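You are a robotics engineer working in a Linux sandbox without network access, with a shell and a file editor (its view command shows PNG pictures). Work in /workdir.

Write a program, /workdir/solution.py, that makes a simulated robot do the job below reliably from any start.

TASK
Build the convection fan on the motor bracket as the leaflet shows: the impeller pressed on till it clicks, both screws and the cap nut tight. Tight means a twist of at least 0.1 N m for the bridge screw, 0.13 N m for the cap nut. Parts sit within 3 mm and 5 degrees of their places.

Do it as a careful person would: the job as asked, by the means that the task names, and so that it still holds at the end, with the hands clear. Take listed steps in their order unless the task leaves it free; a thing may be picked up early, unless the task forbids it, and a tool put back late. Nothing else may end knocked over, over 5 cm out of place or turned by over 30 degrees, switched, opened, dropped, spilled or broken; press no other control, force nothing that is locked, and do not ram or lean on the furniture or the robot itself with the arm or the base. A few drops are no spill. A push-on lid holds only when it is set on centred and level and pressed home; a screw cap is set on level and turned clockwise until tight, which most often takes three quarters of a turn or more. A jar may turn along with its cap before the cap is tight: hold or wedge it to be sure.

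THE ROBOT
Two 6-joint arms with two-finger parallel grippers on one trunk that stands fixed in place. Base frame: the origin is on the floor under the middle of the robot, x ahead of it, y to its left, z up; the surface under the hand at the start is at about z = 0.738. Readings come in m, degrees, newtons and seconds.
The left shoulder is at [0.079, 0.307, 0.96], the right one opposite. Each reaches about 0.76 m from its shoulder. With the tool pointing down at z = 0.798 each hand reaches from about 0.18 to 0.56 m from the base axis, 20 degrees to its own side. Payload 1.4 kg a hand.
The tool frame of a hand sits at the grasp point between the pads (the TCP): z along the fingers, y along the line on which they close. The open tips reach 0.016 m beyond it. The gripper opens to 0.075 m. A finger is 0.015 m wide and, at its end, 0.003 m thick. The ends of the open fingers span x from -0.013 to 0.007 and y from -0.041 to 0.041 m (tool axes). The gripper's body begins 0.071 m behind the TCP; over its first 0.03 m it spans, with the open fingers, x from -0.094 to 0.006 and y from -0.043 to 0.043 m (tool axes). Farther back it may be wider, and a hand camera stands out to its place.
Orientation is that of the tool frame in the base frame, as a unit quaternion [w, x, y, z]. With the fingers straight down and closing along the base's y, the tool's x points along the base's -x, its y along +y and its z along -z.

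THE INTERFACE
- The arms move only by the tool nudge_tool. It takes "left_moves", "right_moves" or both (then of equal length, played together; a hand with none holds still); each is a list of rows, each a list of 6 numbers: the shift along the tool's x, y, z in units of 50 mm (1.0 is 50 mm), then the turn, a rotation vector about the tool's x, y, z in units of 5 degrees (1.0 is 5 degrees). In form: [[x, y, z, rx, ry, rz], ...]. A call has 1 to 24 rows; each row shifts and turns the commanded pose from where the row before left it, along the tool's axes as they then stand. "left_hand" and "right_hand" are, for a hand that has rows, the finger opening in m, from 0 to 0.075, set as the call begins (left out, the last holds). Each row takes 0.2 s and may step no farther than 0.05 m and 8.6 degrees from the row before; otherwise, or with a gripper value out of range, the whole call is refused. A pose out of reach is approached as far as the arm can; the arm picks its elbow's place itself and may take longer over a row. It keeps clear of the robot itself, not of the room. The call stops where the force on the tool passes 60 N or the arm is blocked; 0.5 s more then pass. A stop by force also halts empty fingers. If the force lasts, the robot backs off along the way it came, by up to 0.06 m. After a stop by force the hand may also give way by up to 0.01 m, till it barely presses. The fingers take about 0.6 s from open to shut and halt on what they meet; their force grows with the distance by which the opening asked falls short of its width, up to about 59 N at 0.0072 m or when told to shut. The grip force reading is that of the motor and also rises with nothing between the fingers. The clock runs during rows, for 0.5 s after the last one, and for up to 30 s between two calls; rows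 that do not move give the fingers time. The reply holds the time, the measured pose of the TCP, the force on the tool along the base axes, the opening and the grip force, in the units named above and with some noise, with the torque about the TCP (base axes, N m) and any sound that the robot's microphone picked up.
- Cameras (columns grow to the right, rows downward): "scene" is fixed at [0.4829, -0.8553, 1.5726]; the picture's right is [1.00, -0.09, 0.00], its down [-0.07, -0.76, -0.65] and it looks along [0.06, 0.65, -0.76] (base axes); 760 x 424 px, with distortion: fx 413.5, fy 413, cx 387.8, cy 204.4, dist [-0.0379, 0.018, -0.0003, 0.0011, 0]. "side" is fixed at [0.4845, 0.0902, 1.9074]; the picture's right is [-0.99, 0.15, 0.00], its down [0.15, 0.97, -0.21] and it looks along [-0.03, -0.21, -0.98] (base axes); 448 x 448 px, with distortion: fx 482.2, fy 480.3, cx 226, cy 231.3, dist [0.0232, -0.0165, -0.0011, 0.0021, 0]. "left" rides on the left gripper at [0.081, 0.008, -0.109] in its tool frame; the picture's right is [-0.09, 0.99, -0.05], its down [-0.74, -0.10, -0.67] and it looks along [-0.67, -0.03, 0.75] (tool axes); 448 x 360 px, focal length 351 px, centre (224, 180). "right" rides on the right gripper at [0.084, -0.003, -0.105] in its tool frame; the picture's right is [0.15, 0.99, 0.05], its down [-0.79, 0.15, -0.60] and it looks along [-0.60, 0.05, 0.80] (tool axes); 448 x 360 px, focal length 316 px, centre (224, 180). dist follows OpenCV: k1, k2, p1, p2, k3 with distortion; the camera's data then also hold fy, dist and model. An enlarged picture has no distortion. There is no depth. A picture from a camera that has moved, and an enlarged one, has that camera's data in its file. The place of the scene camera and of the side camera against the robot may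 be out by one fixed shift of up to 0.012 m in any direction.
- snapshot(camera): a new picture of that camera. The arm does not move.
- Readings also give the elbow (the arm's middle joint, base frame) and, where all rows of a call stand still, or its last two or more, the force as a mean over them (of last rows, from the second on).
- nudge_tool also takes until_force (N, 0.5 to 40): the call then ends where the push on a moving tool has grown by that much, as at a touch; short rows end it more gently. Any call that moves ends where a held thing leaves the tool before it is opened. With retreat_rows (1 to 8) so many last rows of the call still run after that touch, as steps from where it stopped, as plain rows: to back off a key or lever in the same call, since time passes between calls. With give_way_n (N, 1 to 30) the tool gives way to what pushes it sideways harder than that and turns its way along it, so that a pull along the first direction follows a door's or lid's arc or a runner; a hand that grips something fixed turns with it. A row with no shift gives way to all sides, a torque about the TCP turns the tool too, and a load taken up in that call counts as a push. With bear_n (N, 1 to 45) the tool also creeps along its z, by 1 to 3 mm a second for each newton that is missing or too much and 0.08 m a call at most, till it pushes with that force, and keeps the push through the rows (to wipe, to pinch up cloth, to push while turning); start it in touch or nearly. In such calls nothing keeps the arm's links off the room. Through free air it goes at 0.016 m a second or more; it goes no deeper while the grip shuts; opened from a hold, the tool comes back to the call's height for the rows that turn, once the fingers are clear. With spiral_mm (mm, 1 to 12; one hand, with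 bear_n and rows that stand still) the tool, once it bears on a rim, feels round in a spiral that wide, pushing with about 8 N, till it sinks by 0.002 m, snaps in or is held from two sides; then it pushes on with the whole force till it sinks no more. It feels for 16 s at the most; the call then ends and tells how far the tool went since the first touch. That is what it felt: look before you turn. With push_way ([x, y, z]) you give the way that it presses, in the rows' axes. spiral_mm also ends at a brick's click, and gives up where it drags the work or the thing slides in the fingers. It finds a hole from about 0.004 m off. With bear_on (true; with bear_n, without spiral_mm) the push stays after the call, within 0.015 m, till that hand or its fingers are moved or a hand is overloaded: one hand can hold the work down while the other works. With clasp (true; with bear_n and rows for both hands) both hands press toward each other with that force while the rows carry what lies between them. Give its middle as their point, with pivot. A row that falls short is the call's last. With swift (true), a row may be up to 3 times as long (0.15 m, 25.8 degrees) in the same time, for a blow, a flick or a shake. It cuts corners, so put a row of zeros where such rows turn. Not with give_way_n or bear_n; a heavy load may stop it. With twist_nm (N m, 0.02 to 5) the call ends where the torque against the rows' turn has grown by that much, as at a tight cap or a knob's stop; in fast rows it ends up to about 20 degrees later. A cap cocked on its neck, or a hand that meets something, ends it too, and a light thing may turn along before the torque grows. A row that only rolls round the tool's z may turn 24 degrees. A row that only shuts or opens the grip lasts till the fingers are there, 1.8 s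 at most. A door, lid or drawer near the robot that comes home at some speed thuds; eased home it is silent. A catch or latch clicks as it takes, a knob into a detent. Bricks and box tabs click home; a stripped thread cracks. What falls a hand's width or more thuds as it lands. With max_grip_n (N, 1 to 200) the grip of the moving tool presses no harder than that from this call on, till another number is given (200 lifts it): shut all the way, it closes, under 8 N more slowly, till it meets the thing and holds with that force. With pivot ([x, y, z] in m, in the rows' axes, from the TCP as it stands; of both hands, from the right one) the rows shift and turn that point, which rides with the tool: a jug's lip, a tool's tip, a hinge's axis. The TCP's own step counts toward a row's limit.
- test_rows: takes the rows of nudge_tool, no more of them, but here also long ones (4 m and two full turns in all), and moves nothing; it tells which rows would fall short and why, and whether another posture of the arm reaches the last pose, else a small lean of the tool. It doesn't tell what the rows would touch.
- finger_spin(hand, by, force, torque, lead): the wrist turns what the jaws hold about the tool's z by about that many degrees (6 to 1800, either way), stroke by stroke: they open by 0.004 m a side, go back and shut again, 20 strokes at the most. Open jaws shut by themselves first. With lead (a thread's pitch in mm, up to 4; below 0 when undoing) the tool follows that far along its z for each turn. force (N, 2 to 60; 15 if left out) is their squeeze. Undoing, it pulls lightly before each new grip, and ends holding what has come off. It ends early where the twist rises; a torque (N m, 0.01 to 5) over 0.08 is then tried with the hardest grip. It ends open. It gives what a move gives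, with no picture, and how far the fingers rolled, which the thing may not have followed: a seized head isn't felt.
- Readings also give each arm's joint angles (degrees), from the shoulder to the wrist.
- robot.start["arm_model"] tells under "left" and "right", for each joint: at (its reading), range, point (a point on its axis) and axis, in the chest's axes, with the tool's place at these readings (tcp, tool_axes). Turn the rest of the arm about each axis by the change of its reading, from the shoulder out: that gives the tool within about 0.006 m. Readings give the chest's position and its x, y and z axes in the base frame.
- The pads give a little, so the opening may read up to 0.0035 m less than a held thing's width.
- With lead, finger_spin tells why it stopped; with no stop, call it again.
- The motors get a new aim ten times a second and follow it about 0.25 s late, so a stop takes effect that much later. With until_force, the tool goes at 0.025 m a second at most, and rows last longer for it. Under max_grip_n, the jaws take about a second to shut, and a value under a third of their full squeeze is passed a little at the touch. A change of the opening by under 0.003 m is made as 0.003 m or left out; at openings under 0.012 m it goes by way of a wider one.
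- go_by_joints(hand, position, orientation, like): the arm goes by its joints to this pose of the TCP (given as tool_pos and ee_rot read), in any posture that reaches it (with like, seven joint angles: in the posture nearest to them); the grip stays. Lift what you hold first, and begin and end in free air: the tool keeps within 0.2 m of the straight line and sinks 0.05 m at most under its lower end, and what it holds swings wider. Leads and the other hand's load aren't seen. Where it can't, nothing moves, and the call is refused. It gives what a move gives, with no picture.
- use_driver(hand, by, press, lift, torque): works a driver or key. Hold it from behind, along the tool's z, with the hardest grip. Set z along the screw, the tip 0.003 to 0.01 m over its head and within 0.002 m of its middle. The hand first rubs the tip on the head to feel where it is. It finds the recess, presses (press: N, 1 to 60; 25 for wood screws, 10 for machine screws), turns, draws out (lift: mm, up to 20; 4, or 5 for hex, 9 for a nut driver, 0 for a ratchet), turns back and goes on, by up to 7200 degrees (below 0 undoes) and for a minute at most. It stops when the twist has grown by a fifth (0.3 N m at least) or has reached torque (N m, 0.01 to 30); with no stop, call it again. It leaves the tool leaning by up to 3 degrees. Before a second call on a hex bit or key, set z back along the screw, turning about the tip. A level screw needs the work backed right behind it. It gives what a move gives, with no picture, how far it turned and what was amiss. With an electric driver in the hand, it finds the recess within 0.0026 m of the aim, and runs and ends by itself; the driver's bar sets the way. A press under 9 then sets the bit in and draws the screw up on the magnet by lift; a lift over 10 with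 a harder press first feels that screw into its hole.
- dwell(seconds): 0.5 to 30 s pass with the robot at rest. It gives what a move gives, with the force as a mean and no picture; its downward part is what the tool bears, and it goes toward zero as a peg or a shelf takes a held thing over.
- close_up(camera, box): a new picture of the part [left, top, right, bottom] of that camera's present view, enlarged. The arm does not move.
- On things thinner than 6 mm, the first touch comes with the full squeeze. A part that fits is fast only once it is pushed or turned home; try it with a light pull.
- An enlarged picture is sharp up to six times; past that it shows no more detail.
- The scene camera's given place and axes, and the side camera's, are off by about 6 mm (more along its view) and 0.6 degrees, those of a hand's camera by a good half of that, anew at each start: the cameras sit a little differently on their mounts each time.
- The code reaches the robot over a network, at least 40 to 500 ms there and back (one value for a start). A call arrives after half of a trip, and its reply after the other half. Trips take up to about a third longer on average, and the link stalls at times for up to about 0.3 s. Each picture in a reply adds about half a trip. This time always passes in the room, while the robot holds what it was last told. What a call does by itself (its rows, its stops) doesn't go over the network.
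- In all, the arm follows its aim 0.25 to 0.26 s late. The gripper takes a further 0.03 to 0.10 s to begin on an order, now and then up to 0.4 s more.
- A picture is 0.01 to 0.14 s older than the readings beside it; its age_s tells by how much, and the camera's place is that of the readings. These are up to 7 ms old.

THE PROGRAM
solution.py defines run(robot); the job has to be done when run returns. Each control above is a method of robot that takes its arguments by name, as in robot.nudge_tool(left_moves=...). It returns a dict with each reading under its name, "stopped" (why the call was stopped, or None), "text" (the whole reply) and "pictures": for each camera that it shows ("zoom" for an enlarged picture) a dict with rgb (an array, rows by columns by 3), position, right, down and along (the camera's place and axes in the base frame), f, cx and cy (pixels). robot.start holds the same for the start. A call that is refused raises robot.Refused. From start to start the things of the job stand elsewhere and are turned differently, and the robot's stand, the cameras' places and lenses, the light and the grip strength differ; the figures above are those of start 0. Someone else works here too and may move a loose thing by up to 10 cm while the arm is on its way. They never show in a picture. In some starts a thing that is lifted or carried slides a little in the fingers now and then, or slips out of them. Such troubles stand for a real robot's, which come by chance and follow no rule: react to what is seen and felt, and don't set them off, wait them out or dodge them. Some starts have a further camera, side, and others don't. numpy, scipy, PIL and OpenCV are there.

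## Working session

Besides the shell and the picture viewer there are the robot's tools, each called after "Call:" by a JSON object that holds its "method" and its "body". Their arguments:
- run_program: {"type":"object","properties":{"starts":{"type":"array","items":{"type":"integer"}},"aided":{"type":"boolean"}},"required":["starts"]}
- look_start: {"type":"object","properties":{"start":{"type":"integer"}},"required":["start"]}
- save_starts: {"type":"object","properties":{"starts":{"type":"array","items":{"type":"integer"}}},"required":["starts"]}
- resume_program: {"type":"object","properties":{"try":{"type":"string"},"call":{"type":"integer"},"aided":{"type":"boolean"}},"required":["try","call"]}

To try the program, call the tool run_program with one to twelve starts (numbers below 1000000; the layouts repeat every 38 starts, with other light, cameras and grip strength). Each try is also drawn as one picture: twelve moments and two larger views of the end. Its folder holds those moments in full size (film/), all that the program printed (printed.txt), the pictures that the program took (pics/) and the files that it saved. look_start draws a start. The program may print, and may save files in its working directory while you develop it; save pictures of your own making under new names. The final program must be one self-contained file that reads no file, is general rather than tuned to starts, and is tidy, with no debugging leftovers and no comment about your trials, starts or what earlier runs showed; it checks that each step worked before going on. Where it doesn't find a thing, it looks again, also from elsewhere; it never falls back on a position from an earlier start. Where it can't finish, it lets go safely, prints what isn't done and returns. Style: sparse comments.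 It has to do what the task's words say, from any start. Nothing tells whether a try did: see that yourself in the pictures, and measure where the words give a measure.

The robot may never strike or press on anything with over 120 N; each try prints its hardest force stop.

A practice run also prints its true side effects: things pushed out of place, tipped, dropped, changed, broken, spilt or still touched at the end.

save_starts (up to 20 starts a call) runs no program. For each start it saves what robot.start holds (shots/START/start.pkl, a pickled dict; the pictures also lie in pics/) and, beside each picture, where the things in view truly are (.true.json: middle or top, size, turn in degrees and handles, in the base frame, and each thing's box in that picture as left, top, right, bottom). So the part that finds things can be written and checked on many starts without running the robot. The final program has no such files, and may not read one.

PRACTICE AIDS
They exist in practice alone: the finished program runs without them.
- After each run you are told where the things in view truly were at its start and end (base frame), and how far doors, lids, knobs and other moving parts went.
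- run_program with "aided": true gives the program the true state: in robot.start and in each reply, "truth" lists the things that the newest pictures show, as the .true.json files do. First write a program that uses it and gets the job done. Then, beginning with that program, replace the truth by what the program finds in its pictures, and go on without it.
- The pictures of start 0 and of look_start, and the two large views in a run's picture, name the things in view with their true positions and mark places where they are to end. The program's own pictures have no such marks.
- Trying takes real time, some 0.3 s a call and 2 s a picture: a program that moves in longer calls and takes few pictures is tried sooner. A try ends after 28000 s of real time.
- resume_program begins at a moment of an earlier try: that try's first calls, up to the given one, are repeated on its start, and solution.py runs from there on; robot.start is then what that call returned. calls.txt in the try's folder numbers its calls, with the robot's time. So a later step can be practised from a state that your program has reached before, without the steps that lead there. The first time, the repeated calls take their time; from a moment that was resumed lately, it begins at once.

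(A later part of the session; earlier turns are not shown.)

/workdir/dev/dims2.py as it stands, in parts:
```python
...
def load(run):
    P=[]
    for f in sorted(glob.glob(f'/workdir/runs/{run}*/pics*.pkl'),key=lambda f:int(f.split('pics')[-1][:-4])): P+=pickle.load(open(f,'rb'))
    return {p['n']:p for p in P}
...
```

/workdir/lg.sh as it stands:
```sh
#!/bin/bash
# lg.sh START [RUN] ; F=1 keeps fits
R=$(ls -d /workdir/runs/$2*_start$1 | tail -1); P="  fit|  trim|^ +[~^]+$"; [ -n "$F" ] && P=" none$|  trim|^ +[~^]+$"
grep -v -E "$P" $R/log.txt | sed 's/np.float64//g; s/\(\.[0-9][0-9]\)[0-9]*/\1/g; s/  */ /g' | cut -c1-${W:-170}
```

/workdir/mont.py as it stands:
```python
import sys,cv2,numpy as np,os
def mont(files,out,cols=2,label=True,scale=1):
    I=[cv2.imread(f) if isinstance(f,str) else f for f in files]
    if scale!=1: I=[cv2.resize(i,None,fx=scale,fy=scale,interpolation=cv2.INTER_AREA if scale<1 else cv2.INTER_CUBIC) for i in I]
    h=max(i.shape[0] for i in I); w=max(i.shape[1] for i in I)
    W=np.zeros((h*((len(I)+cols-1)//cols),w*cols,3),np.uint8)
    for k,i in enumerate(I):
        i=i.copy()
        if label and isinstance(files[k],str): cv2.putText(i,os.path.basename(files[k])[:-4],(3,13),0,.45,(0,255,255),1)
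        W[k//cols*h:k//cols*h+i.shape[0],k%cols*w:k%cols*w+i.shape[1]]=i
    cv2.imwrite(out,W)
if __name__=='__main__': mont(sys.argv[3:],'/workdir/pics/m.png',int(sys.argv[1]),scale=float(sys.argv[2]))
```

```bash
cd /workdir && W=130 ./lg.sh 8 036 | grep -v -E "cand|confirm|CHECKPOINT|stroke|FOUND|pick miss|width|lower|PLAN|slid" | tail -60; W=150 ./lg.sh 11 036 | grep -v -E "cand|confirm|CHECKPOINT|FOUND" | tail -30 | head -22
```

```text
#341 peck long spacer 0 [-0.48 -0.96 -1.34] [0.3, -0.1, 1.3] T(26,-0,56 y120 t1)
#342 wiggled [ 0.53 -0.91 -1.79] T(26,1,55 y119 t1)
#345 peck long spacer 1 [-0.84 -1.19 -2.99] [-0.7, -0.2, 0.1] T(27,-0,55 y120 t1)
#356 seated [25.79 0.02 7.43] [ 0.1 -0.01] T(26,-0,7 y120 t0)
#368 MOUNT rotor left short 0.0 q [-29.59 47.17 -15.57 57.13 0.29 4.98]
#382 peck rotor 0 [-1.7 0.72 -5.11] [-2.1, 1.4, -1.7] T(0,0,13 y-120 t1)
#388 seated [ 0.01 -0.03 7.38] [ 0.01 -0.16] T(0,0,8 y-120 t0)
#397 MOUNT stator left short 0.0 q [-37.29 39.1 4.76 44.32 0.58 87.67]
#412 peck stator 0 [ 0.11 -0.4 -0.56] [-2.5, 2.7, -1.9] T(1,1,58 y-128 t0)
#413 wiggled [ 0.2 0.02 -4.25] T(1,1,53 y-129 t0)
#414 stuck 20.74 [-0.25 0.5 27.43] [-0.6, -1.6, 4.0] T(1,-1,51 y-129 t0)
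#425 seated [-0.39 -0.18 22.35] [ 0.02 -0.65] T(-0,-0,24 y-128 t0)
#427 TROUBLE the short spacer is not where it should be [([492, -127, 754], -1.0, 0), ([695, -120, 754], -17.0, 0)]
#428 halfway short spacer 3 1.09 1.76
#439 SET DOWN short spacer [400. 260. 745.65] 1.0 q [ 57.58 68.34 -35.66 10.57 -4.2 -0.48]
#461 MOUNT short spacer left short 0.0 q [-23.58 48.99 -16.21 56.26 0.55 -18.95]
#468 peck short spacer 0 [-0.95 1.38 -4.43] [-2.1, 0.5, -0.1] T(-26,-0,53 y27 t1)
#475 seated [-26.73 -0.16 43.27] [0.23 0.01] T(-27,0,43 y27 t0)
#475 SEARCH short spacer [array([ 0.41, -0.1 , 0.75])] [([492, -127, 754], -1.0, 0), ([441, 123, 797], 27.0, 0)]
#489 MOUNT short spacer right short 0.0 q [ 46.83 55.19 -29.36 46.87 -4.3 -3.65]
#501 peck short spacer 0 [-1.1 -0.38 -3.73] [-0.4, -1.3, 0.3] T(27,-0,55 y31 t0)
#509 seated [25.77 -0. 43.39] [ 0.35 -0.08] T(26,-0,43 y31 t0)
#519 MOUNT bush left short 0.0 q [-29.85 47.8 -14.37 55.13 0.33 5.27]
#528 peck bush 0 [-1. -0.18 -3.43] [-1.0, 0.7, 0.3] T(-0,-1,124 y31 t1)
#540 seated [-0.11 -0.13 42.32] [ 0.08 -0.15] T(0,0,44 y31 t0)
#550 MOUNT bridge right short 0.0 q [ 46.88 53.02 -26.88 38.8 -4.85 -3.53]
#565 peck bridge 0 [-0.02 -0.96 -6.28] [-3.0, -2.1, -1.6] T(-1,-1,120 y-128 t1)
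#568 stuck 8.19 [ 3.12 3.34 16.42] [1.0, 0.4, 8.5] T(-5,2,74 y-129 t1)
#571 stuck 9.16 [ 3.69 3.85 17.4 ] [-1.8, -2.3, 8.3] T(-6,3,74 y-129 t2)
#575 stuck -3.0 [0.8 3.02 2.65] [0.3, 0.7, 4.1] T(-3,1,58 y-129 t0)
#583 seated [-1.21 1.31 60.25] [-0.4 0.07] T(-3,3,58 y-130 t0)
#583 TROUBLE the bridge is not home []
#594 MOUNT bridge left short 0.0 q [-22.95 39.43 -2.21 51.37 0.21 -78. ]
#604 peck bridge 0 [ 0.37 0.4 -1.91] [-0.5, -0.6, 0.3] T(-0,2,125 y-128 t1)
#605 wiggled [ 0.98 -1.98 -5.42] T(1,3,120 y-129 t1)
#610 stuck 7.67 [ 1.61 -1.06 17.36] [0.4, 0.8, 5.5] T(0,1,74 y-128 t1)
#614 stuck -3.0 [0.29 0.34 2.49] [0.7, 0.1, 3.8] T(-1,-1,58 y-128 t0)
#623 seated [ 0.47 0.41 55.28] [ 0.12 -0.03] T(1,1,56 y-129 t0)
#632 MOUNT screw left short 0.0 q [-20.69 16.33 50.44 -29.19 13.24 7.25]
#637 touch [ 3.15 -0.03 0.47] [-0.7, 0.6, 1.5]
#638 touch [ 4.26 -0.87 0.41] [-0.1, 0.8, 2.0]
#639 touch [ 6.74 -1.9 0.2 ] [0.6, -0.5, 1.8]
#645 peck screw 0 [-0.93 0.89 -3.12] [-0.4, 0.2, 0.6] T(-26,0,62 y-84 t2)
#651 seated [-26.06 0.06 56.09] [-0.21 -0.37] T(-26,0,57 y-84 t0)
#651 TIGHTEN left 86.22 -9.77
#755 REPLY nudge_tool stopped in row 10 (left hand): the torque grew by the amount asked; the commanded pose is now the measured o
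#772 tight True [-26. -0.05 51.66] T(-26,0,51 y125 t0)
#772 TROUBLE the screw is not tight yet []
#772 Traceback (most recent call last):
 File "solution.py", line 2286, in run
 try: main(Spy(robot))
 File "solution.py", line 2354, in main
 try: B.build(); say('DONE')
 File "solution.py", line 2207, in build
 self.persist(self.fill, seat)
 File "solution.py", line 2185, in persist
 if _time.time() - _T0 > LIMIT: raise SystemError('time limit')
SystemError: time limit

#772 real 2228.07 cpu 108.45
#163 SEARCH stator [] [([215, 376, 746], -55.0, 0)]
#222 GAVE UP the left arm finds no free way Traceback (most recent call last):
 File "solution.py", line 2354, in main
 try: B.build(); say('DONE')
 File "solution.py", line 2201, in build
 self.survey()
 File "solution.py", line 1975, in survey
 self.search(next(iter(self.missing())))
 File "solution.py", line 1930, in search
 for camera, view in itertools.chain(*tours, self.close_views(grid)):
 File "solution.py", line 1911, in close_views
 arm = self.peer(np.array([*point[:2], self.level()]))
 File "solution.py", line 1897, in peer
 self.travel(arm, T, 0.07)
 File "solution.py", line 1333, in travel
 self.move(arm, T, opening)
 File "solution.py", line 1337, in move
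 arm.follow(Space(self, arm).route(goal, max(arm.width, opening or 0)), opening)
 File "solution.py", line 1077, in route
 raise Trouble(f'the {self.arm.side} arm finds no free way')
<run_path>.Trouble: the left arm finds no free way
```

```bash
cd /workdir && W=130 ./lg.sh 11 036 | grep -E "stator" | head -20; ls runs/036_start11/pics | head -30 | tr '\n' ' '; ls runs/036_start11/pics | wc -l; ls shots/11/pics; W=170 ./lg.sh 8 036 | grep -E "stroke" | tail -12
```

```text
#7 cand stator [ 629.82 -200.66 737.02] 0.68
#7 cand stator [637.64 33.51 737.02] 0.45
#8 confirm scene stator [618.89 3.58 736.99] 0.23 1.00 540 0.46 0.00
#8 cand stator [446.32 108.28 737.02] 0.44
#24 cand stator [431.96 216.55 737.37] 0.56
#25 confirm scene stator [406.74 201.08 739.92] 0.24 1.00 558 0.19 0.00
#25 cand stator [220.24 395.66 737.37] 0.55
#26 confirm scene stator [218.49 389.51 733.08] 0.71 1.00 568 0.19 0.00
#26 cand stator [640.52 31.65 737.37] 0.47
#27 confirm scene stator [620.73 3.39 736.89] 0.23 1.00 545 0.38 0.00
#37 cand stator [654.82 70.55 737.32] 0.44
#38 confirm scene stator [652.77 45.45 739.57] 0.28 1.00 533 0.38 0.00
#73 cand stator [436.22 278.07 731.3 ] 0.49
#74 confirm left stator [405.06 285.04 731.77] 0.15 0.76 355 0.00 0.00
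#87 cand stator [669.65 -24.18 730.87] 0.53
#88 confirm left stator [677.47 -16.28 733.41] 0.31 0.99 432 0.33 0.00
#88 cand stator [398.88 257.08 730.87] 0.42
#89 confirm left stator [385.72 234.71 732.78] 0.23 0.32 159 0.23 0.00
#98 cand stator [434.72 293.93 730.93] 0.6
#99 confirm left stator [447.04 284.95 731.06] 0.32 0.35 167 0.29 0.00
000_left.json 000_left.png 000_right.json 000_right.png 000_scene.json 000_scene.png 000_side.json 000_side.png 007_zoom.json 007_zoom.png 008_zoom.json 008_zoom.png 009_zoom.json 009_zoom.png 010_zoom.json 010_zoom.png 011_zoom.json 011_zoom.png 012_zoom.json 012_zoom.png 013_zoom.json 013_zoom.png 014_zoom.json 014_zoom.png 015_zoom.json 015_zoom.png 016_zoom.json 016_zoom.png 017_zoom.json 017_zoom.png 344
000_left.json
000_left.png
000_left.true.json
000_right.json
000_right.png
000_right.true.json
000_scene.json
000_scene.png
000_scene.true.json
000_side.json
000_side.png
000_side.true.json
#729 stroke 22 True 88 [-25.62 -0.14 64.48] 9.2 T(-26,-0,52 y139 t0) -119.0 [([423, 102, 777], -128.0, 0)]
#732 stroke 23 True 88 [-25.58 -0.61 64.63] 9.2 T(-26,-0,52 y137 t0) -119.0 [([423, 102, 777], -128.0, 0)]
#736 stroke 24 True 89 [-25.46 -0.66 64.65] 9.2 T(-26,0,52 y136 t0) -119.0 [([423, 103, 777], -128.0, 0)]
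#739 stroke 25 True 89 [-25.42 -0.38 64.51] 9.2 T(-26,0,52 y134 t0) -119.0 [([423, 103, 777], -128.0, 0)]
#742 stroke 26 True 89 [-25.66 -0.33 64.7 ] 9.2 T(-26,0,52 y132 t0) -119.0 [([423, 103, 777], -128.0, 0)]
#745 stroke 27 True 88 [-25.58 -0.4 64.32] 9.2 T(-26,0,52 y131 t0) -119.0 [([423, 103, 777], -128.0, 0)]
#749 stroke 28 True 88 [-24.75 -1.12 64.33] 9.2 T(-26,0,52 y130 t0) -119.0 [([423, 103, 777], -128.0, 0)]
#752 stroke 29 True 87 [-24.32 -2.32 64.96] 9.2 T(-26,0,52 y129 t0) -119.0 [([423, 103, 777], -128.0, 0)]
#757 stroke 30 False 29 [-25.16 0.28 64.74] 9.2 T(-26,0,52 y129 t0) -119.0 [([423, 103, 777], -128.0, 0)]
#760 stroke 31 True 87 [-24.72 -2.21 64.17] 9.2 T(-26,0,51 y128 t0) -119.0 [([423, 103, 777], -128.0, 0)]
#764 stroke 32 True 88 [-25.44 -0.39 64.63] 9.2 T(-26,0,51 y127 t0) -119.0 [([423, 103, 777], -128.0, 0)]
#767 stroke 33 True 88 [-25.24 -1.23 64.55] 9.2 T(-26,0,51 y125 t0) -119.0 [([423, 103, 777], -128.0, 0)]
```

```bash
cd /workdir && ls runs/036_start8 | grep -v "^f0\|^state"; ls runs | tail -12; W=170 ./lg.sh 8 036 | grep -E "stroke" | head -6;  W=170 ./lg.sh 3 036 | grep -E "stroke" | sed -n '1,3p;17,30p'; python3 - <<'E'
import pickle
C,F=pickle.load(open('runs/036_start8/log.pkl','rb'))
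for n,name,kw,r in C:
    if 735<=n<=768 and 'twist_nm' in kw: print(n,r['t'],r['left_wrist_torque'],r['left_contact_force'],r['left_grasp_force'],r['left_joint angles'][-1],r['stopped'], [l for l in r['text'].split('\n') if 'heard' in l])
print(C[-1][3].get('truth',[])[:1])
E
```

```text
calls.txt
film
film.png
log.pkl
log.txt
pics
printed.txt
solution.py
035_start2
035_start4
035_start5
035_start6
035_start7
035_start9
036_start1
036_start10
036_start11
036_start16
036_start3
036_start8
#658 stroke 0 True 90 [-25.21 -0.35 67.24] 9.2 T(-26,0,57 y-173 t0) -119.0 [([424, 102, 777], -128.0, 0)]
#661 stroke 1 True 90 [-24.83 -1.4 64.14] 9.2 T(-26,0,56 y95 t0) -119.0 [([424, 102, 777], -128.0, 0)]
#664 stroke 2 True 88 [-24.54 -1.35 64.15] 9.6 T(-26,-0,56 y4 t0) -119.0 [([424, 102, 777], -128.0, 0)]
#667 stroke 3 True 88 [-24.49 -1.68 64.16] 9.6 T(-26,-0,56 y-86 t0) -119.0 [([424, 102, 777], -128.0, 0)]
#671 stroke 4 True 89 [-24.15 -1.52 64.01] 9.6 T(-26,-0,56 y-176 t0) -119.0 [([424, 102, 777], -128.0, 0)]
#674 stroke 5 True 89 [-24.7 -1.9 64.13] 9.6 T(-26,-0,55 y93 t0) -119.0 [([424, 102, 777], -128.0, 0)]
#534 stroke 0 True 97 [-24.93 -0.88 65.76] 9.6 T(-26,-1,57 y-124 t0) -160.0 [([358, 13, 765], 66.0, 0)]
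#537 stroke 1 True 96 [-24.19 -1.34 65.73] 9.3 T(-26,-1,56 y132 t0) -160.0 [([358, 13, 765], 66.0, 0)]
#540 stroke 2 True 96 [-23.83 -1.75 65.67] 9.6 T(-26,-1,56 y29 t0) -160.0 [([358, 13, 765], 66.0, 0)]
#586 stroke 16 True 96 [-23.82 -2.32 65.73] 9.6 T(-26,-0,52 y29 t0) -159.0 [([360, 13, 765], 67.0, 0)]
#589 stroke 17 True 95 [-23.55 -2.52 65.63] 9.3 T(-26,1,52 y-74 t0) -159.0 [([360, 13, 765], 67.0, 0)]
#594 stroke 18 False 50 [-24.37 -1.15 65.52] 9.0 T(-26,1,52 y-132 t0) -159.0 [([360, 13, 765], 67.0, 0)]
#599 stroke 19 False 35 [-24.49 -0.3 65.55] 9.0 T(-26,1,52 y-154 t0) -159.0 [([360, 13, 765], 67.0, 0)]
736 1426.6 [0.08, 0.0, 0.06] [-2.4, 0.9, -0.7] 50.0 19.1 None []
739 1438.1 [0.05, 0.0, 0.08] [-2.8, 0.6, 1.0] 50.2 17.9 None []
742 1449.4 [0.01, -0.03, 0.11] [-2.2, 1.8, 0.5] 49.9 17.9 None []
745 1460.4 [0.04, -0.03, 0.11] [-3.2, 1.6, 0.5] 50.3 18.2 None []
749 1470.7 [0.05, -0.02, 0.1] [-1.5, 0.6, -0.2] 50.6 19.4 None []
752 1481.7 [0.04, 0.02, 0.11] [-1.9, 1.4, 0.7] 49.8 19.4 None []
755 1490.2 [0.0, 0.02, -0.1] [2.3, 1.0, 3.5] 50.4 75.9 stopped in row 10 (left hand): the torque grew by the amount asked; the commanded pose is now the measured one []
760 1501.1 [0.02, -0.04, 0.14] [-2.7, 1.6, 0.3] 50.2 19.4 None []
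764 1511.2 [0.04, 0.0, 0.14] [-3.6, 1.3, 0.3] 49.9 19.5 None []
767 1521.8 [0.05, -0.03, 0.17] [-2.3, 0.3, 0.1] 49.7 18.4 None []
[{'name': 'motor bracket', 'centre': [0.423, 0.103, 0.777], 'size': [0.16, 0.11, 0.058], 'yaw': -128.0, 'tilt': 0, 'foot_top_z': [0.748, 0.806]}]
```

View /workdir/runs/036_start11/f0026.jpg

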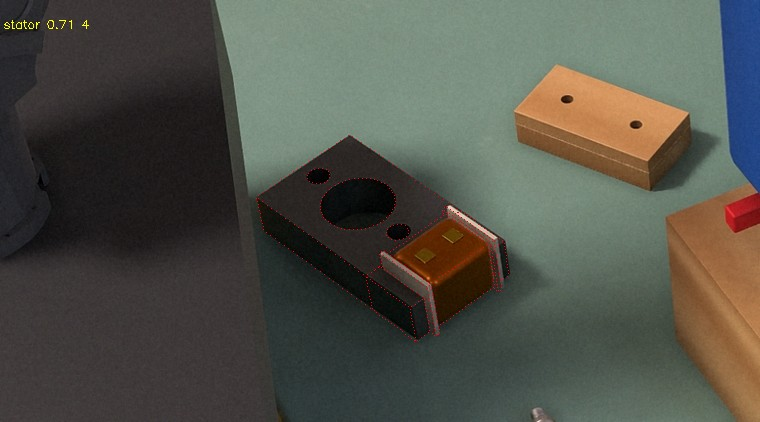

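```bash
cd /workdir && cat runs/036_start8/printed.txt | head; python3 - <<'E'
import pickle
for s in (8,3):
  C,F=pickle.load(open(f'runs/036_start{s}/log.pkl','rb'))
  for n,name,kw,r in C:
    if 'twist_nm' in kw:
        t=[t for t in r.get('truth',[]) if t['name']=='bridge screw' and t['centre'][2]>0.78]
        print(n,r['left_wrist_torque'],r['left_grasp_force'],r['left_grip_width'],r['left_joint angles'][-1],bool(r['stopped']), [(x['yaw'],x['foot_top_z'],{k:v for k,v in x.items() if k not in('name','centre','size','yaw','tilt','foot_top_z')}) for x in t])
E
```

```text
EXC olution.py", line 2185, in persist
    CHECKPOINT(self, pending)
    ~~~~~~~~~~^^^^^^^^^^^^^^^
  File "solution.py", line 2346, in CHECKPOINT
    if _time.time() - _T0 > LIMIT: raise SystemError('time limit')
                                   ^^^^^^^^^^^^^^^^^^^^^^^^^^^^^^^
SystemError: time limit

658 [0.01, 0.01, 0.05] 50.0 0.0092 18.7 False [(-173.0, [0.805, 0.821], {})]
661 [0.06, 0.05, 0.03] 50.8 0.0092 17.8 False [(95.0, [0.804, 0.82], {})]
664 [0.07, -0.03, 0.02] 50.1 0.0096 18.6 False [(4.0, [0.804, 0.82], {})]
667 [0.01, -0.07, 0.01] 49.5 0.0096 18.4 False [(-86.0, [0.804, 0.82], {})]
671 [0.07, -0.03, 0.05] 50.2 0.0096 18.9 False [(-176.0, [0.804, 0.82], {})]
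674 [0.05, -0.07, 0.07] 50.2 0.0096 17.4 False [(93.0, [0.803, 0.819], {})]
677 [-0.01, -0.04, 0.04] 50.0 0.0096 17.6 False [(3.0, [0.803, 0.819], {})]
680 [0.06, -0.02, 0.05] 49.8 0.0096 18.5 False [(-87.0, [0.803, 0.819], {})]
684 [0.01, -0.06, 0.01] 50.3 0.0096 18.7 False [(-178.0, [0.803, 0.819], {})]
687 [0.0, 0.01, 0.04] 50.3 0.0096 17.9 False [(87.0, [0.802, 0.818], {})]
690 [0.08, 0.02, 0.07] 50.1 0.0096 18.4 False [(-7.0, [0.802, 0.818], {})]
693 [0.1, -0.01, 0.03] 49.8 0.0096 17.8 False [(-103.0, [0.802, 0.818], {})]
697 [0.06, 0.04, 0.05] 50.4 0.0096 18.6 False [(162.0, [0.802, 0.818], {})]
700 [0.09, -0.09, 0.02] 49.5 0.0092 18.1 False [(66.0, [0.801, 0.817], {})]
703 [0.0, -0.07, 0.05] 49.8 0.0092 17.6 False [(-28.0, [0.801, 0.817], {})]
706 [0.12, 0.01, 0.05] 50.3 0.0092 18.6 False [(-121.0, [0.801, 0.817], {})]
710 [0.03, -0.05, 0.04] 50.5 0.0096 18.9 False [(146.0, [0.8, 0.816], {})]
713 [0.04, -0.05, 0.07] 49.8 0.0096 17.8 False [(50.0, [0.8, 0.816], {})]
716 [0.0, -0.03, 0.1] 50.4 0.0096 17.7 False [(-45.0, [0.8, 0.816], {})]
719 [-0.02, -0.04, 0.06] 50.3 0.0089 18.6 False [(-122.0, [0.8, 0.816], {})]
723 [0.04, -0.03, 0.14] 49.7 0.0092 19.5 False [(162.0, [0.8, 0.816], {})]
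726 [0.01, -0.02, 0.03] 49.7 0.0092 18.6 False [(142.0, [0.8, 0.816], {})]
729 [-0.01, -0.01, -0.02] 50.2 0.0092 18.4 False [(139.0, [0.8, 0.816], {})]
732 [0.03, 0.0, 0.05] 49.9 0.0092 18.7 False [(137.0, [0.8, 0.816], {})]
736 [0.08, 0.0, 0.06] 50.0 0.0092 19.1 False [(136.0, [0.799, 0.816], {})]
739 [0.05, 0.0, 0.08] 50.2 0.0092 17.9 False [(134.0, [0.799, 0.816], {})]
742 [0.01, -0.03, 0.11] 49.9 0.0092 17.9 False [(132.0, [0.799, 0.816], {})]
745 [0.04, -0.03, 0.11] 50.3 0.0092 18.2 False [(131.0, [0.799, 0.816], {})]
749 [0.05, -0.02, 0.1] 50.6 0.0092 19.4 False [(130.0, [0.799, 0.816], {})]
752 [0.04, 0.02, 0.11] 49.8 0.0092 19.4 False [(129.0, [0.799, 0.816], {})]
755 [0.0, 0.02, -0.1] 50.4 0.0092 75.9 True [(129.0, [0.799, 0.816], {})]
760 [0.02, -0.04, 0.14] 50.2 0.0092 19.4 False [(128.0, [0.799, 0.816], {})]
764 [0.04, 0.0, 0.14] 49.9 0.0092 19.5 False [(127.0, [0.799, 0.816], {})]
767 [0.05, -0.03, 0.17] 49.7 0.0092 18.4 False [(125.0, [0.799, 0.816], {})]
534 [-0.12, 0.0, 0.04] 56.8 0.0096 -100.4 False [(-124.0, [0.793, 0.809], {})]
537 [0.01, 0.03, 0.06] 57.1 0.0093 -101.2 False [(132.0, [0.792, 0.808], {})]
540 [-0.13, -0.05, 0.04] 57.4 0.0096 -100.9 False [(29.0, [0.792, 0.808], {})]
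543 [-0.09, -0.06, 0.05] 57.1 0.0093 -101.1 False [(-76.0, [0.792, 0.808], {})]
547 [-0.07, 0.02, 0.04] 57.0 0.0093 -100.0 False [(-177.0, [0.791, 0.807], {})]
550 [0.03, 0.07, 0.03] 57.2 0.0096 -100.1 False [(80.0, [0.791, 0.807], {})]
553 [-0.12, -0.07, 0.02] 57.7 0.0096 -100.0 False [(-21.0, [0.791, 0.807], {})]
556 [0.03, 0.07, 0.04] 57.2 0.0096 -100.3 False [(-125.0, [0.791, 0.807], {})]
560 [-0.1, -0.05, 0.03] 57.3 0.0093 -99.9 False [(133.0, [0.79, 0.806], {})]
563 [-0.05, -0.08, 0.03] 57.0 0.0096 -101.3 False [(29.0, [0.79, 0.806], {})]
566 [-0.05, 0.03, 0.05] 56.9 0.0093 -101.5 False [(-76.0, [0.79, 0.806], {})]
569 [0.01, 0.02, -0.01] 57.0 0.0093 -101.2 False [(-178.0, [0.789, 0.805], {})]
573 [-0.09, -0.06, 0.05] 57.0 0.0096 -99.8 False [(81.0, [0.789, 0.805], {})]
576 [-0.08, -0.01, 0.01] 56.8 0.0096 -100.0 False [(-22.0, [0.789, 0.805], {})]
579 [-0.11, -0.03, -0.01] 57.2 0.0093 -100.0 False [(-126.0, [0.789, 0.805], {})]
582 [0.01, -0.06, 0.03] 56.9 0.0093 -100.1 False [(131.0, [0.788, 0.804], {})]
586 [-0.07, -0.03, 0.05] 57.2 0.0096 -99.9 False [(29.0, [0.788, 0.804], {})]
589 [-0.05, 0.05, 0.13] 56.9 0.0093 -100.7 False [(-74.0, [0.788, 0.804], {})]
592 [0.04, 0.07, -0.12] 57.0 0.009 -56.3 True [(-133.0, [0.788, 0.804], {})]
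597 [0.02, 0.09, -0.06] 57.2 0.009 -40.5 True [(-154.0, [0.788, 0.804], {})]
```

View /workdir/pics/leaf.png

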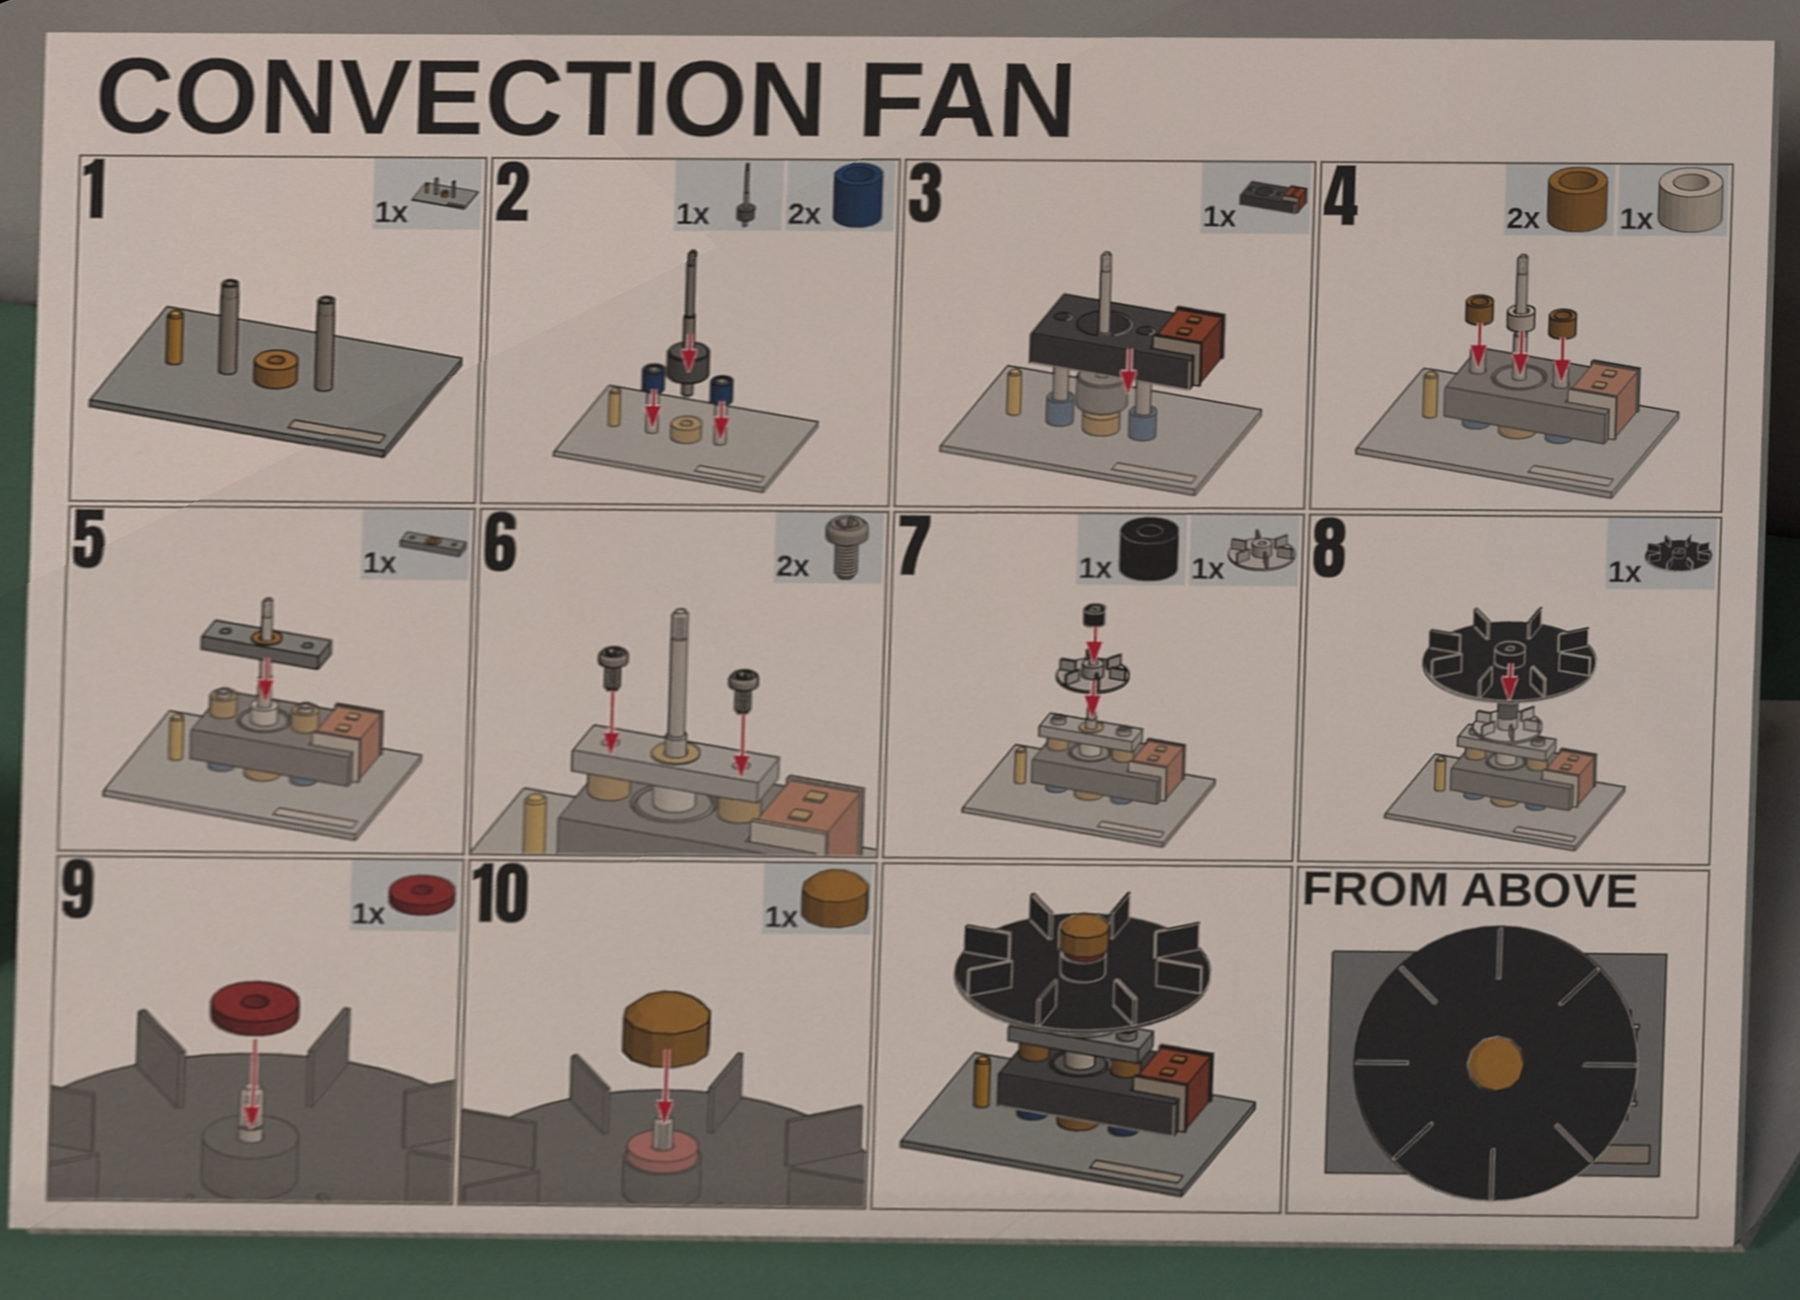

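```bash
cd /workdir && cat > /tmp/lag.py <<'E'
import pickle,sys,numpy as np
from scipy.spatial.transform import Rotation as R
for d in sys.argv[1:]:
  C,F=pickle.load(open(f'runs/{d}/log.pkl','rb'))
  out=[]
  for n,name,kw,r in C:
    if 'twist_nm' in kw:
        s='left' if 'left_moves' in kw else 'right'
        t=[t for t in r.get('truth',[]) if t['name']=='bridge screw' and t['centre'][2]>0.78]
        M=R.from_quat(np.roll(r[s+'_ee_rot'],-1)).as_matrix()
        out.append(f"{np.degrees(np.arctan2(M[1,1],M[0,1])):.1f}/{r[s+'_wrist_torque'][2]}{'S' if r['stopped'] else ''}/{t and t[0]['yaw']}")
  print(d,' '.join(out))
E
python3 /tmp/lag.py 036_start8 036_start3; grep -l "stroke" runs/*/log.txt; grep -h -i "finger_spin" runs/*/log.txt | cut -c1-400 | head -8
```

```text
036_start8 84.9/0.05/-173.0 84.0/0.03/95.0 84.8/0.02/4.0 84.7/0.01/-86.0 85.1/0.05/-176.0 83.6/0.07/93.0 83.8/0.04/3.0 84.7/0.05/-87.0 85.0/0.01/-178.0 84.0/0.04/87.0 84.6/0.07/-7.0 84.0/0.03/-103.0 84.7/0.05/162.0 84.3/0.02/66.0 83.8/0.05/-28.0 84.8/0.05/-121.0 84.8/0.04/146.0 83.9/0.07/50.0 83.9/0.1/-45.0 84.9/0.06/-122.0 85.8/0.14/162.0 84.8/0.03/142.0 84.7/-0.02/139.0 84.9/0.05/137.0 85.4/0.06/136.0 84.1/0.08/134.0 84.0/0.11/132.0 84.4/0.11/131.0 85.6/0.1/130.0 85.6/0.11/129.0 146.5/-0.1S/129.0 85.8/0.14/128.0 85.8/0.14/127.0 84.7/0.17/125.0
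036_start3 -63.2/0.04/-124.0 -63.6/0.06/132.0 -63.3/0.04/29.0 -63.5/0.05/-76.0 -62.3/0.04/-177.0 -62.3/0.03/80.0 -62.3/0.02/-21.0 -62.4/0.04/-125.0 -62.2/0.03/133.0 -63.4/0.03/29.0 -63.5/0.05/-76.0 -63.5/-0.01/-178.0 -62.1/0.05/81.0 -62.3/0.01/-22.0 -62.3/-0.01/-126.0 -62.4/0.03/131.0 -62.3/0.05/29.0 -62.9/0.13/-74.0 -17.9/-0.12S/-133.0 -1.1/-0.06S/-154.0
runs/024_start15/log.txt
runs/025_start15/log.txt
runs/029_start15/log.txt
runs/036_start3/log.txt
runs/036_start8/log.txt
#314   REPLY finger_spin the jaws are shut, and hold nothing ['fingers rolled: 0.0', 'strokes: 0', 'stopped: the jaws are shut, and hold nothing']
#315   REPLY finger_spin the jaws are shut, and hold nothing ['fingers rolled: 0.0', 'strokes: 0', 'stopped: the jaws are shut, and hold nothing']
#316   REPLY finger_spin the jaws are shut, and hold nothing ['fingers rolled: 0.0', 'strokes: 0', 'stopped: the jaws are shut, and hold nothing']
#317   REPLY finger_spin the jaws are shut, and hold nothing ['fingers rolled: 0.0', 'strokes: 0', 'stopped: the jaws are shut, and hold nothing']
#325   REPLY finger_spin None ['fingers rolled: 60.0', 'strokes: 1']
#327   REPLY finger_spin the grip shut on nothing ['fingers rolled: 60.0', 'strokes: 2', 'stopped: the grip shut on nothing']
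#329   REPLY finger_spin the jaws are shut, and hold nothing ['fingers rolled: 0.0', 'strokes: 0', 'stopped: the jaws are shut, and hold nothing']
#331   REPLY finger_spin the jaws are shut, and hold nothing ['fingers rolled: 0.0', 'strokes: 0', 'stopped: the jaws are shut, and hold nothing']
```

```bash
cd /workdir && F=1 W=140 ./lg.sh 16 036 | grep -B12 -A3 "unseen" | head -40; W=150 ./lg.sh 10 036 | grep -v -E "cand|confirm|CHECKPOINT|FOUND|pick miss|width|lower" | head -30
```

```text
#284 fit left stator score 0.72 n 493 share 0.98 strain 1.3 d [ 0.99 -0.83 0.22] [-0.21 0.02 -0.28]
#284 fit left bracket score 0.87 n 62 share 0.18 strain 2.5 d [ 1.4 1.34 -0.25] [0.04 0.04 0.15]
#284 fit left rotor score 0.89 n 19 share 0.10 strain 2.9 d [ 0.19 0.19 -0.24] [-0.06 0.17 -0.11]
#287 fit left stator score 0.77 n 467 share 0.93 strain 0.5 d [ 0.06 -0.15 -0.03] [-0.04 -0.02 -0. ]
#287 fit left stator score 0.76 n 467 share 0.93 strain 0.1 d [ 0.1 -0.3 -0.07] [-0.08 -0.02 -0.04]
#287 fit left bracket score 0.90 n 72 share 0.19 strain 8.2 d [-2.06 -0.62 -1.77] [-0.01 0.08 -0.22]
#287 fit left rotor score 0.72 n 90 share 0.35 strain 6.4 d [-0.31 0.59 0.62] [-0.04 0.24 0.07]
#287 fit left long spacer score 0.98 n 19 share 0.22 strain 1.0 d [-0.01 -0.08 0.04] [0.02 0.02 0.03]
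#290 peck stator 0 [-0.13 0.16 -1.19] [-1.1, 2.3, -2.1] T(-1,1,58 y-62 t2)
#291 wiggled [-0.16 -0.2 -6.24] T(0,0,52 y-62 t2)
#293 stuck 9.0 [ 0.7 -0.18 12.26] [0.2, 0.1, -1.8] T(1,1,36 y-61 t0)
#296 slid 9.0 [ 0.32 -1.27 10.87] [-2.8, 3.6, -3.8] T(0,0,34 y-62 t1)
#299 unseen T(0,0,24 y-62 t0)
#299 TROUBLE the stator is not where it should be [([433, -125, 769], -62.0, 0)]
#301 SEARCH stator [array([ 0.43, -0.12, 0.77])] [([433, -125, 769], -62.0, 0)]
#305 fit right bracket score 0.83 n 264 share 0.81 strain 8.1 d [ 0.68 -1.16 -0.18] [-0.42 -0.05 -0.28]
#101 site 7.91 [inf, inf] [0.43 0.13] 65.99 left True
#101 halfway long spacer 12 0.37 inf
#112 SET DOWN long spacer [370. 310. 733.75] 1.0 q [ 0.91 35.11 23.68 30.41 -0.75 0.07]
#122 site 6.91 [inf, inf] [0.43 0.13] 65.99 left True
#134 SET DOWN bracket [434.45 133.24 733.75] 1.0 q [-24.73 41.21 8.25 35.27 14.98 73.1 ]
#143 site 5.14 [(5.14), inf] [0.43 0.13] 65.94 left False
#145 prepare impeller [(0.25), (0.25)]
#145 prepare nut [(0.01), (0.01)]
#145 prepare stator [14.0, 14.0]
#145 PLAN long spacer 0.28
#157 MOUNT long spacer left short 0.0 q [-23.11 45.34 2.41 41.18 -0.09 -74.34]
#163 peck long spacer 0 [-2.04 0.94 -6.23] [-1.6, 0.9, 0.6] T(-27,1,53 y-80 t1)
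#168 slid 0.0 [ 0.19 -0.04 1.27] [-0.4, -0.4, 3.5] T(-27,-1,10 y-80 t0)
#174 seated [-25.78 -0.36 7.81] [-0.22 0.08] T(-26,-1,7 y-80 t0)
#174 PLAN long spacer 0.17
#182 MOUNT long spacer left short 0.0 q [-17.9 49.66 -6.34 45.56 -0.36 -39.32]
#191 peck long spacer 0 [-1.3 0.13 -2.1 ] [-0.5, 0.4, 1.3] T(26,1,56 y-115 t1)
#192 wiggled [-2.34 -0.47 -5.58] T(25,0,52 y-115 t1)
#193 stuck 35.41 [-2.24 -0.39 42.9 ] [0.9, 0.2, 8.5] T(25,0,52 y-115 t1)
#196 stuck 34.39 [-1.53 -0.71 43.49] [1.4, -1.3, 9.3] T(25,0,52 y-115 t1)
#203 slid 0.0 [ 1.68 -0.02 -0.4 ] [0.5, 0.0, 2.2] T(26,2,8 y-115 t0)
#208 seated [26.25 0.51 6.03] [-0.03 0.12] T(26,2,7 y-115 t0)
#208 PLAN rotor 0.00
#216 MOUNT rotor left short 0.0 q [-25.32 48.6 -15.02 56.04 -0.4 -0.46]
#226 peck rotor 0 [-1.17 0.41 -2.98] [-0.6, 0.2, -2.3] T(0,0,15 y-29 t0)
#227 slid 0.0 [-0.4 0.03 -0.69] [-0.7, -0.5, 0.0] T(-0,1,8 y-29 t0)
#232 seated [-0.25 0.11 7.04] [-0.02 -0.06] T(-0,1,8 y-29 t0)
#232 PLAN stator inf
#232 halfway stator 0 inf inf
#232 TROUBLE the stator cannot be taken where it lies []
```

```bash
cd /workdir && grep -E "^#29[6-9]|^#30[0-9]" runs/036_start16/log.txt | cut -c1-170 | head -14;  grep -E "MOUNT stator|PICK stator|site" runs/036_start16/log.txt | cut -c1-250; cd runs/036_start16; python3 ../../mont.py 3 1 f0298.jpg f0299.jpg ../036_start10/pics/000_scene.png
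```

```text
#296 slid 9.0 [ 0.32 -1.27 10.87] [-2.8, 3.6, -3.8] T(0,0,34 y-62 t1)
#299 unseen T(0,0,24 y-62 t0)
#299 TROUBLE the stator is not where it should be [([433, -125, 769], -62.0, 0)]
#301 SEARCH stator [array([ 0.43, -0.12,  0.77])] [([433, -125, 769], -62.0, 0)]
#305    fit right bracket score 0.83 n 264 share 0.81 strain 8.1 d [ 0.68 -1.16 -0.18] [-0.42 -0.05 -0.28]
#305    fit right rotor score 0.75 n 132 share 0.97 strain 2.2 d [-0.11  0.12 -0.17] [-0.09  0.04  0.01]
#305 cand stator [ 326.51 -160.87  730.05] 0.56
#306    fit right stator score 0.24 n 492 share 0.99 strain 5.7 d [ 6.81 22.57  3.28] [  0.97  -0.43 -80.45]
#306 confirm right stator [ 317.32 -122.3   733.33] 0.24 0.99 492 0.29 0.00
#306 cand stator [573.36 -66.58 730.05] 0.42
#307    fit right stator score 0.11 n 127 share 0.26 strain 1.9 d [32.83 -5.63 -1.42] [  0.02  -1.71 158.5 ]
#307 confirm right stator [578.88 -83.52 728.63] 0.11 0.26 127 0.25 0.00
#309    fit right bracket score 0.67 n 249 share 0.79 strain 3.6 d [1.17 0.05 0.52] [ 0.2  -0.04 -0.19]
#309    fit right rotor score 0.69 n 148 share 0.99 strain 2.4 d [ 0.22  0.02 -0.37] [ 0.1  -0.09  0.01]
#117 site 7.890657700133399 [inf, inf] [ 0.42 -0.1 ] 118.5 right True
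#136 site 6.890665009465222 [inf, inf] [ 0.42 -0.1 ] 118.5 right True
#157 site 4.990723128682923 [inf, np.float64(4.990723128682923)] [ 0.42 -0.11] -62.47314833054557 right False
#273 PICK stator [499.71 201.71 729.74] left tilt 32.0 room 10.000000000000002 cost 0.4560862113441797 Style(x=16, z=13, width=54, floor=0, cost=0, axis=1, lean=0) q [-9.98 43.83 11.44  9.99 19.58 36.55]
#282 MOUNT stator left short 9.0 q [-48.1   56.18 -19.7   21.19   6.     9.7 ][ WARN:0@0.011] global loadsave.cpp:275 findDecoder imread_('f0298.jpg'): can't open/read file: check file path/integrity
[ WARN:0@0.011] global loadsave.cpp:275 findDecoder imread_('f0299.jpg'): can't open/read file: check file path/integrity
Traceback (most recent call last):
  File "/workdir/runs/036_start16/../../mont.py", line 12, in <module>
    if __name__=='__main__': mont(sys.argv[3:],'/workdir/pics/m.png',int(sys.argv[1]),scale=float(sys.argv[2]))
                             ~~~~^^^^^^^^^^^^^^^^^^^^^^^^^^^^^^^^^^^^^^^^^^^^^^^^^^^^^^^^^^^^^^^^^^^^^^^^^^^^^^
  File "/workdir/runs/036_start16/../../mont.py", line 5, in mont
    h=max(i.shape[0] for i in I); w=max(i.shape[1] for i in I)
  File "/workdir/runs/036_start16/../../mont.py", line 5, in <genexpr>
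    h=max(i.shape[0] for i in I); w=max(i.shape[1] for i in I)
          ^^^^^^^
AttributeError: 'NoneType' object has no attribute 'shape'
```

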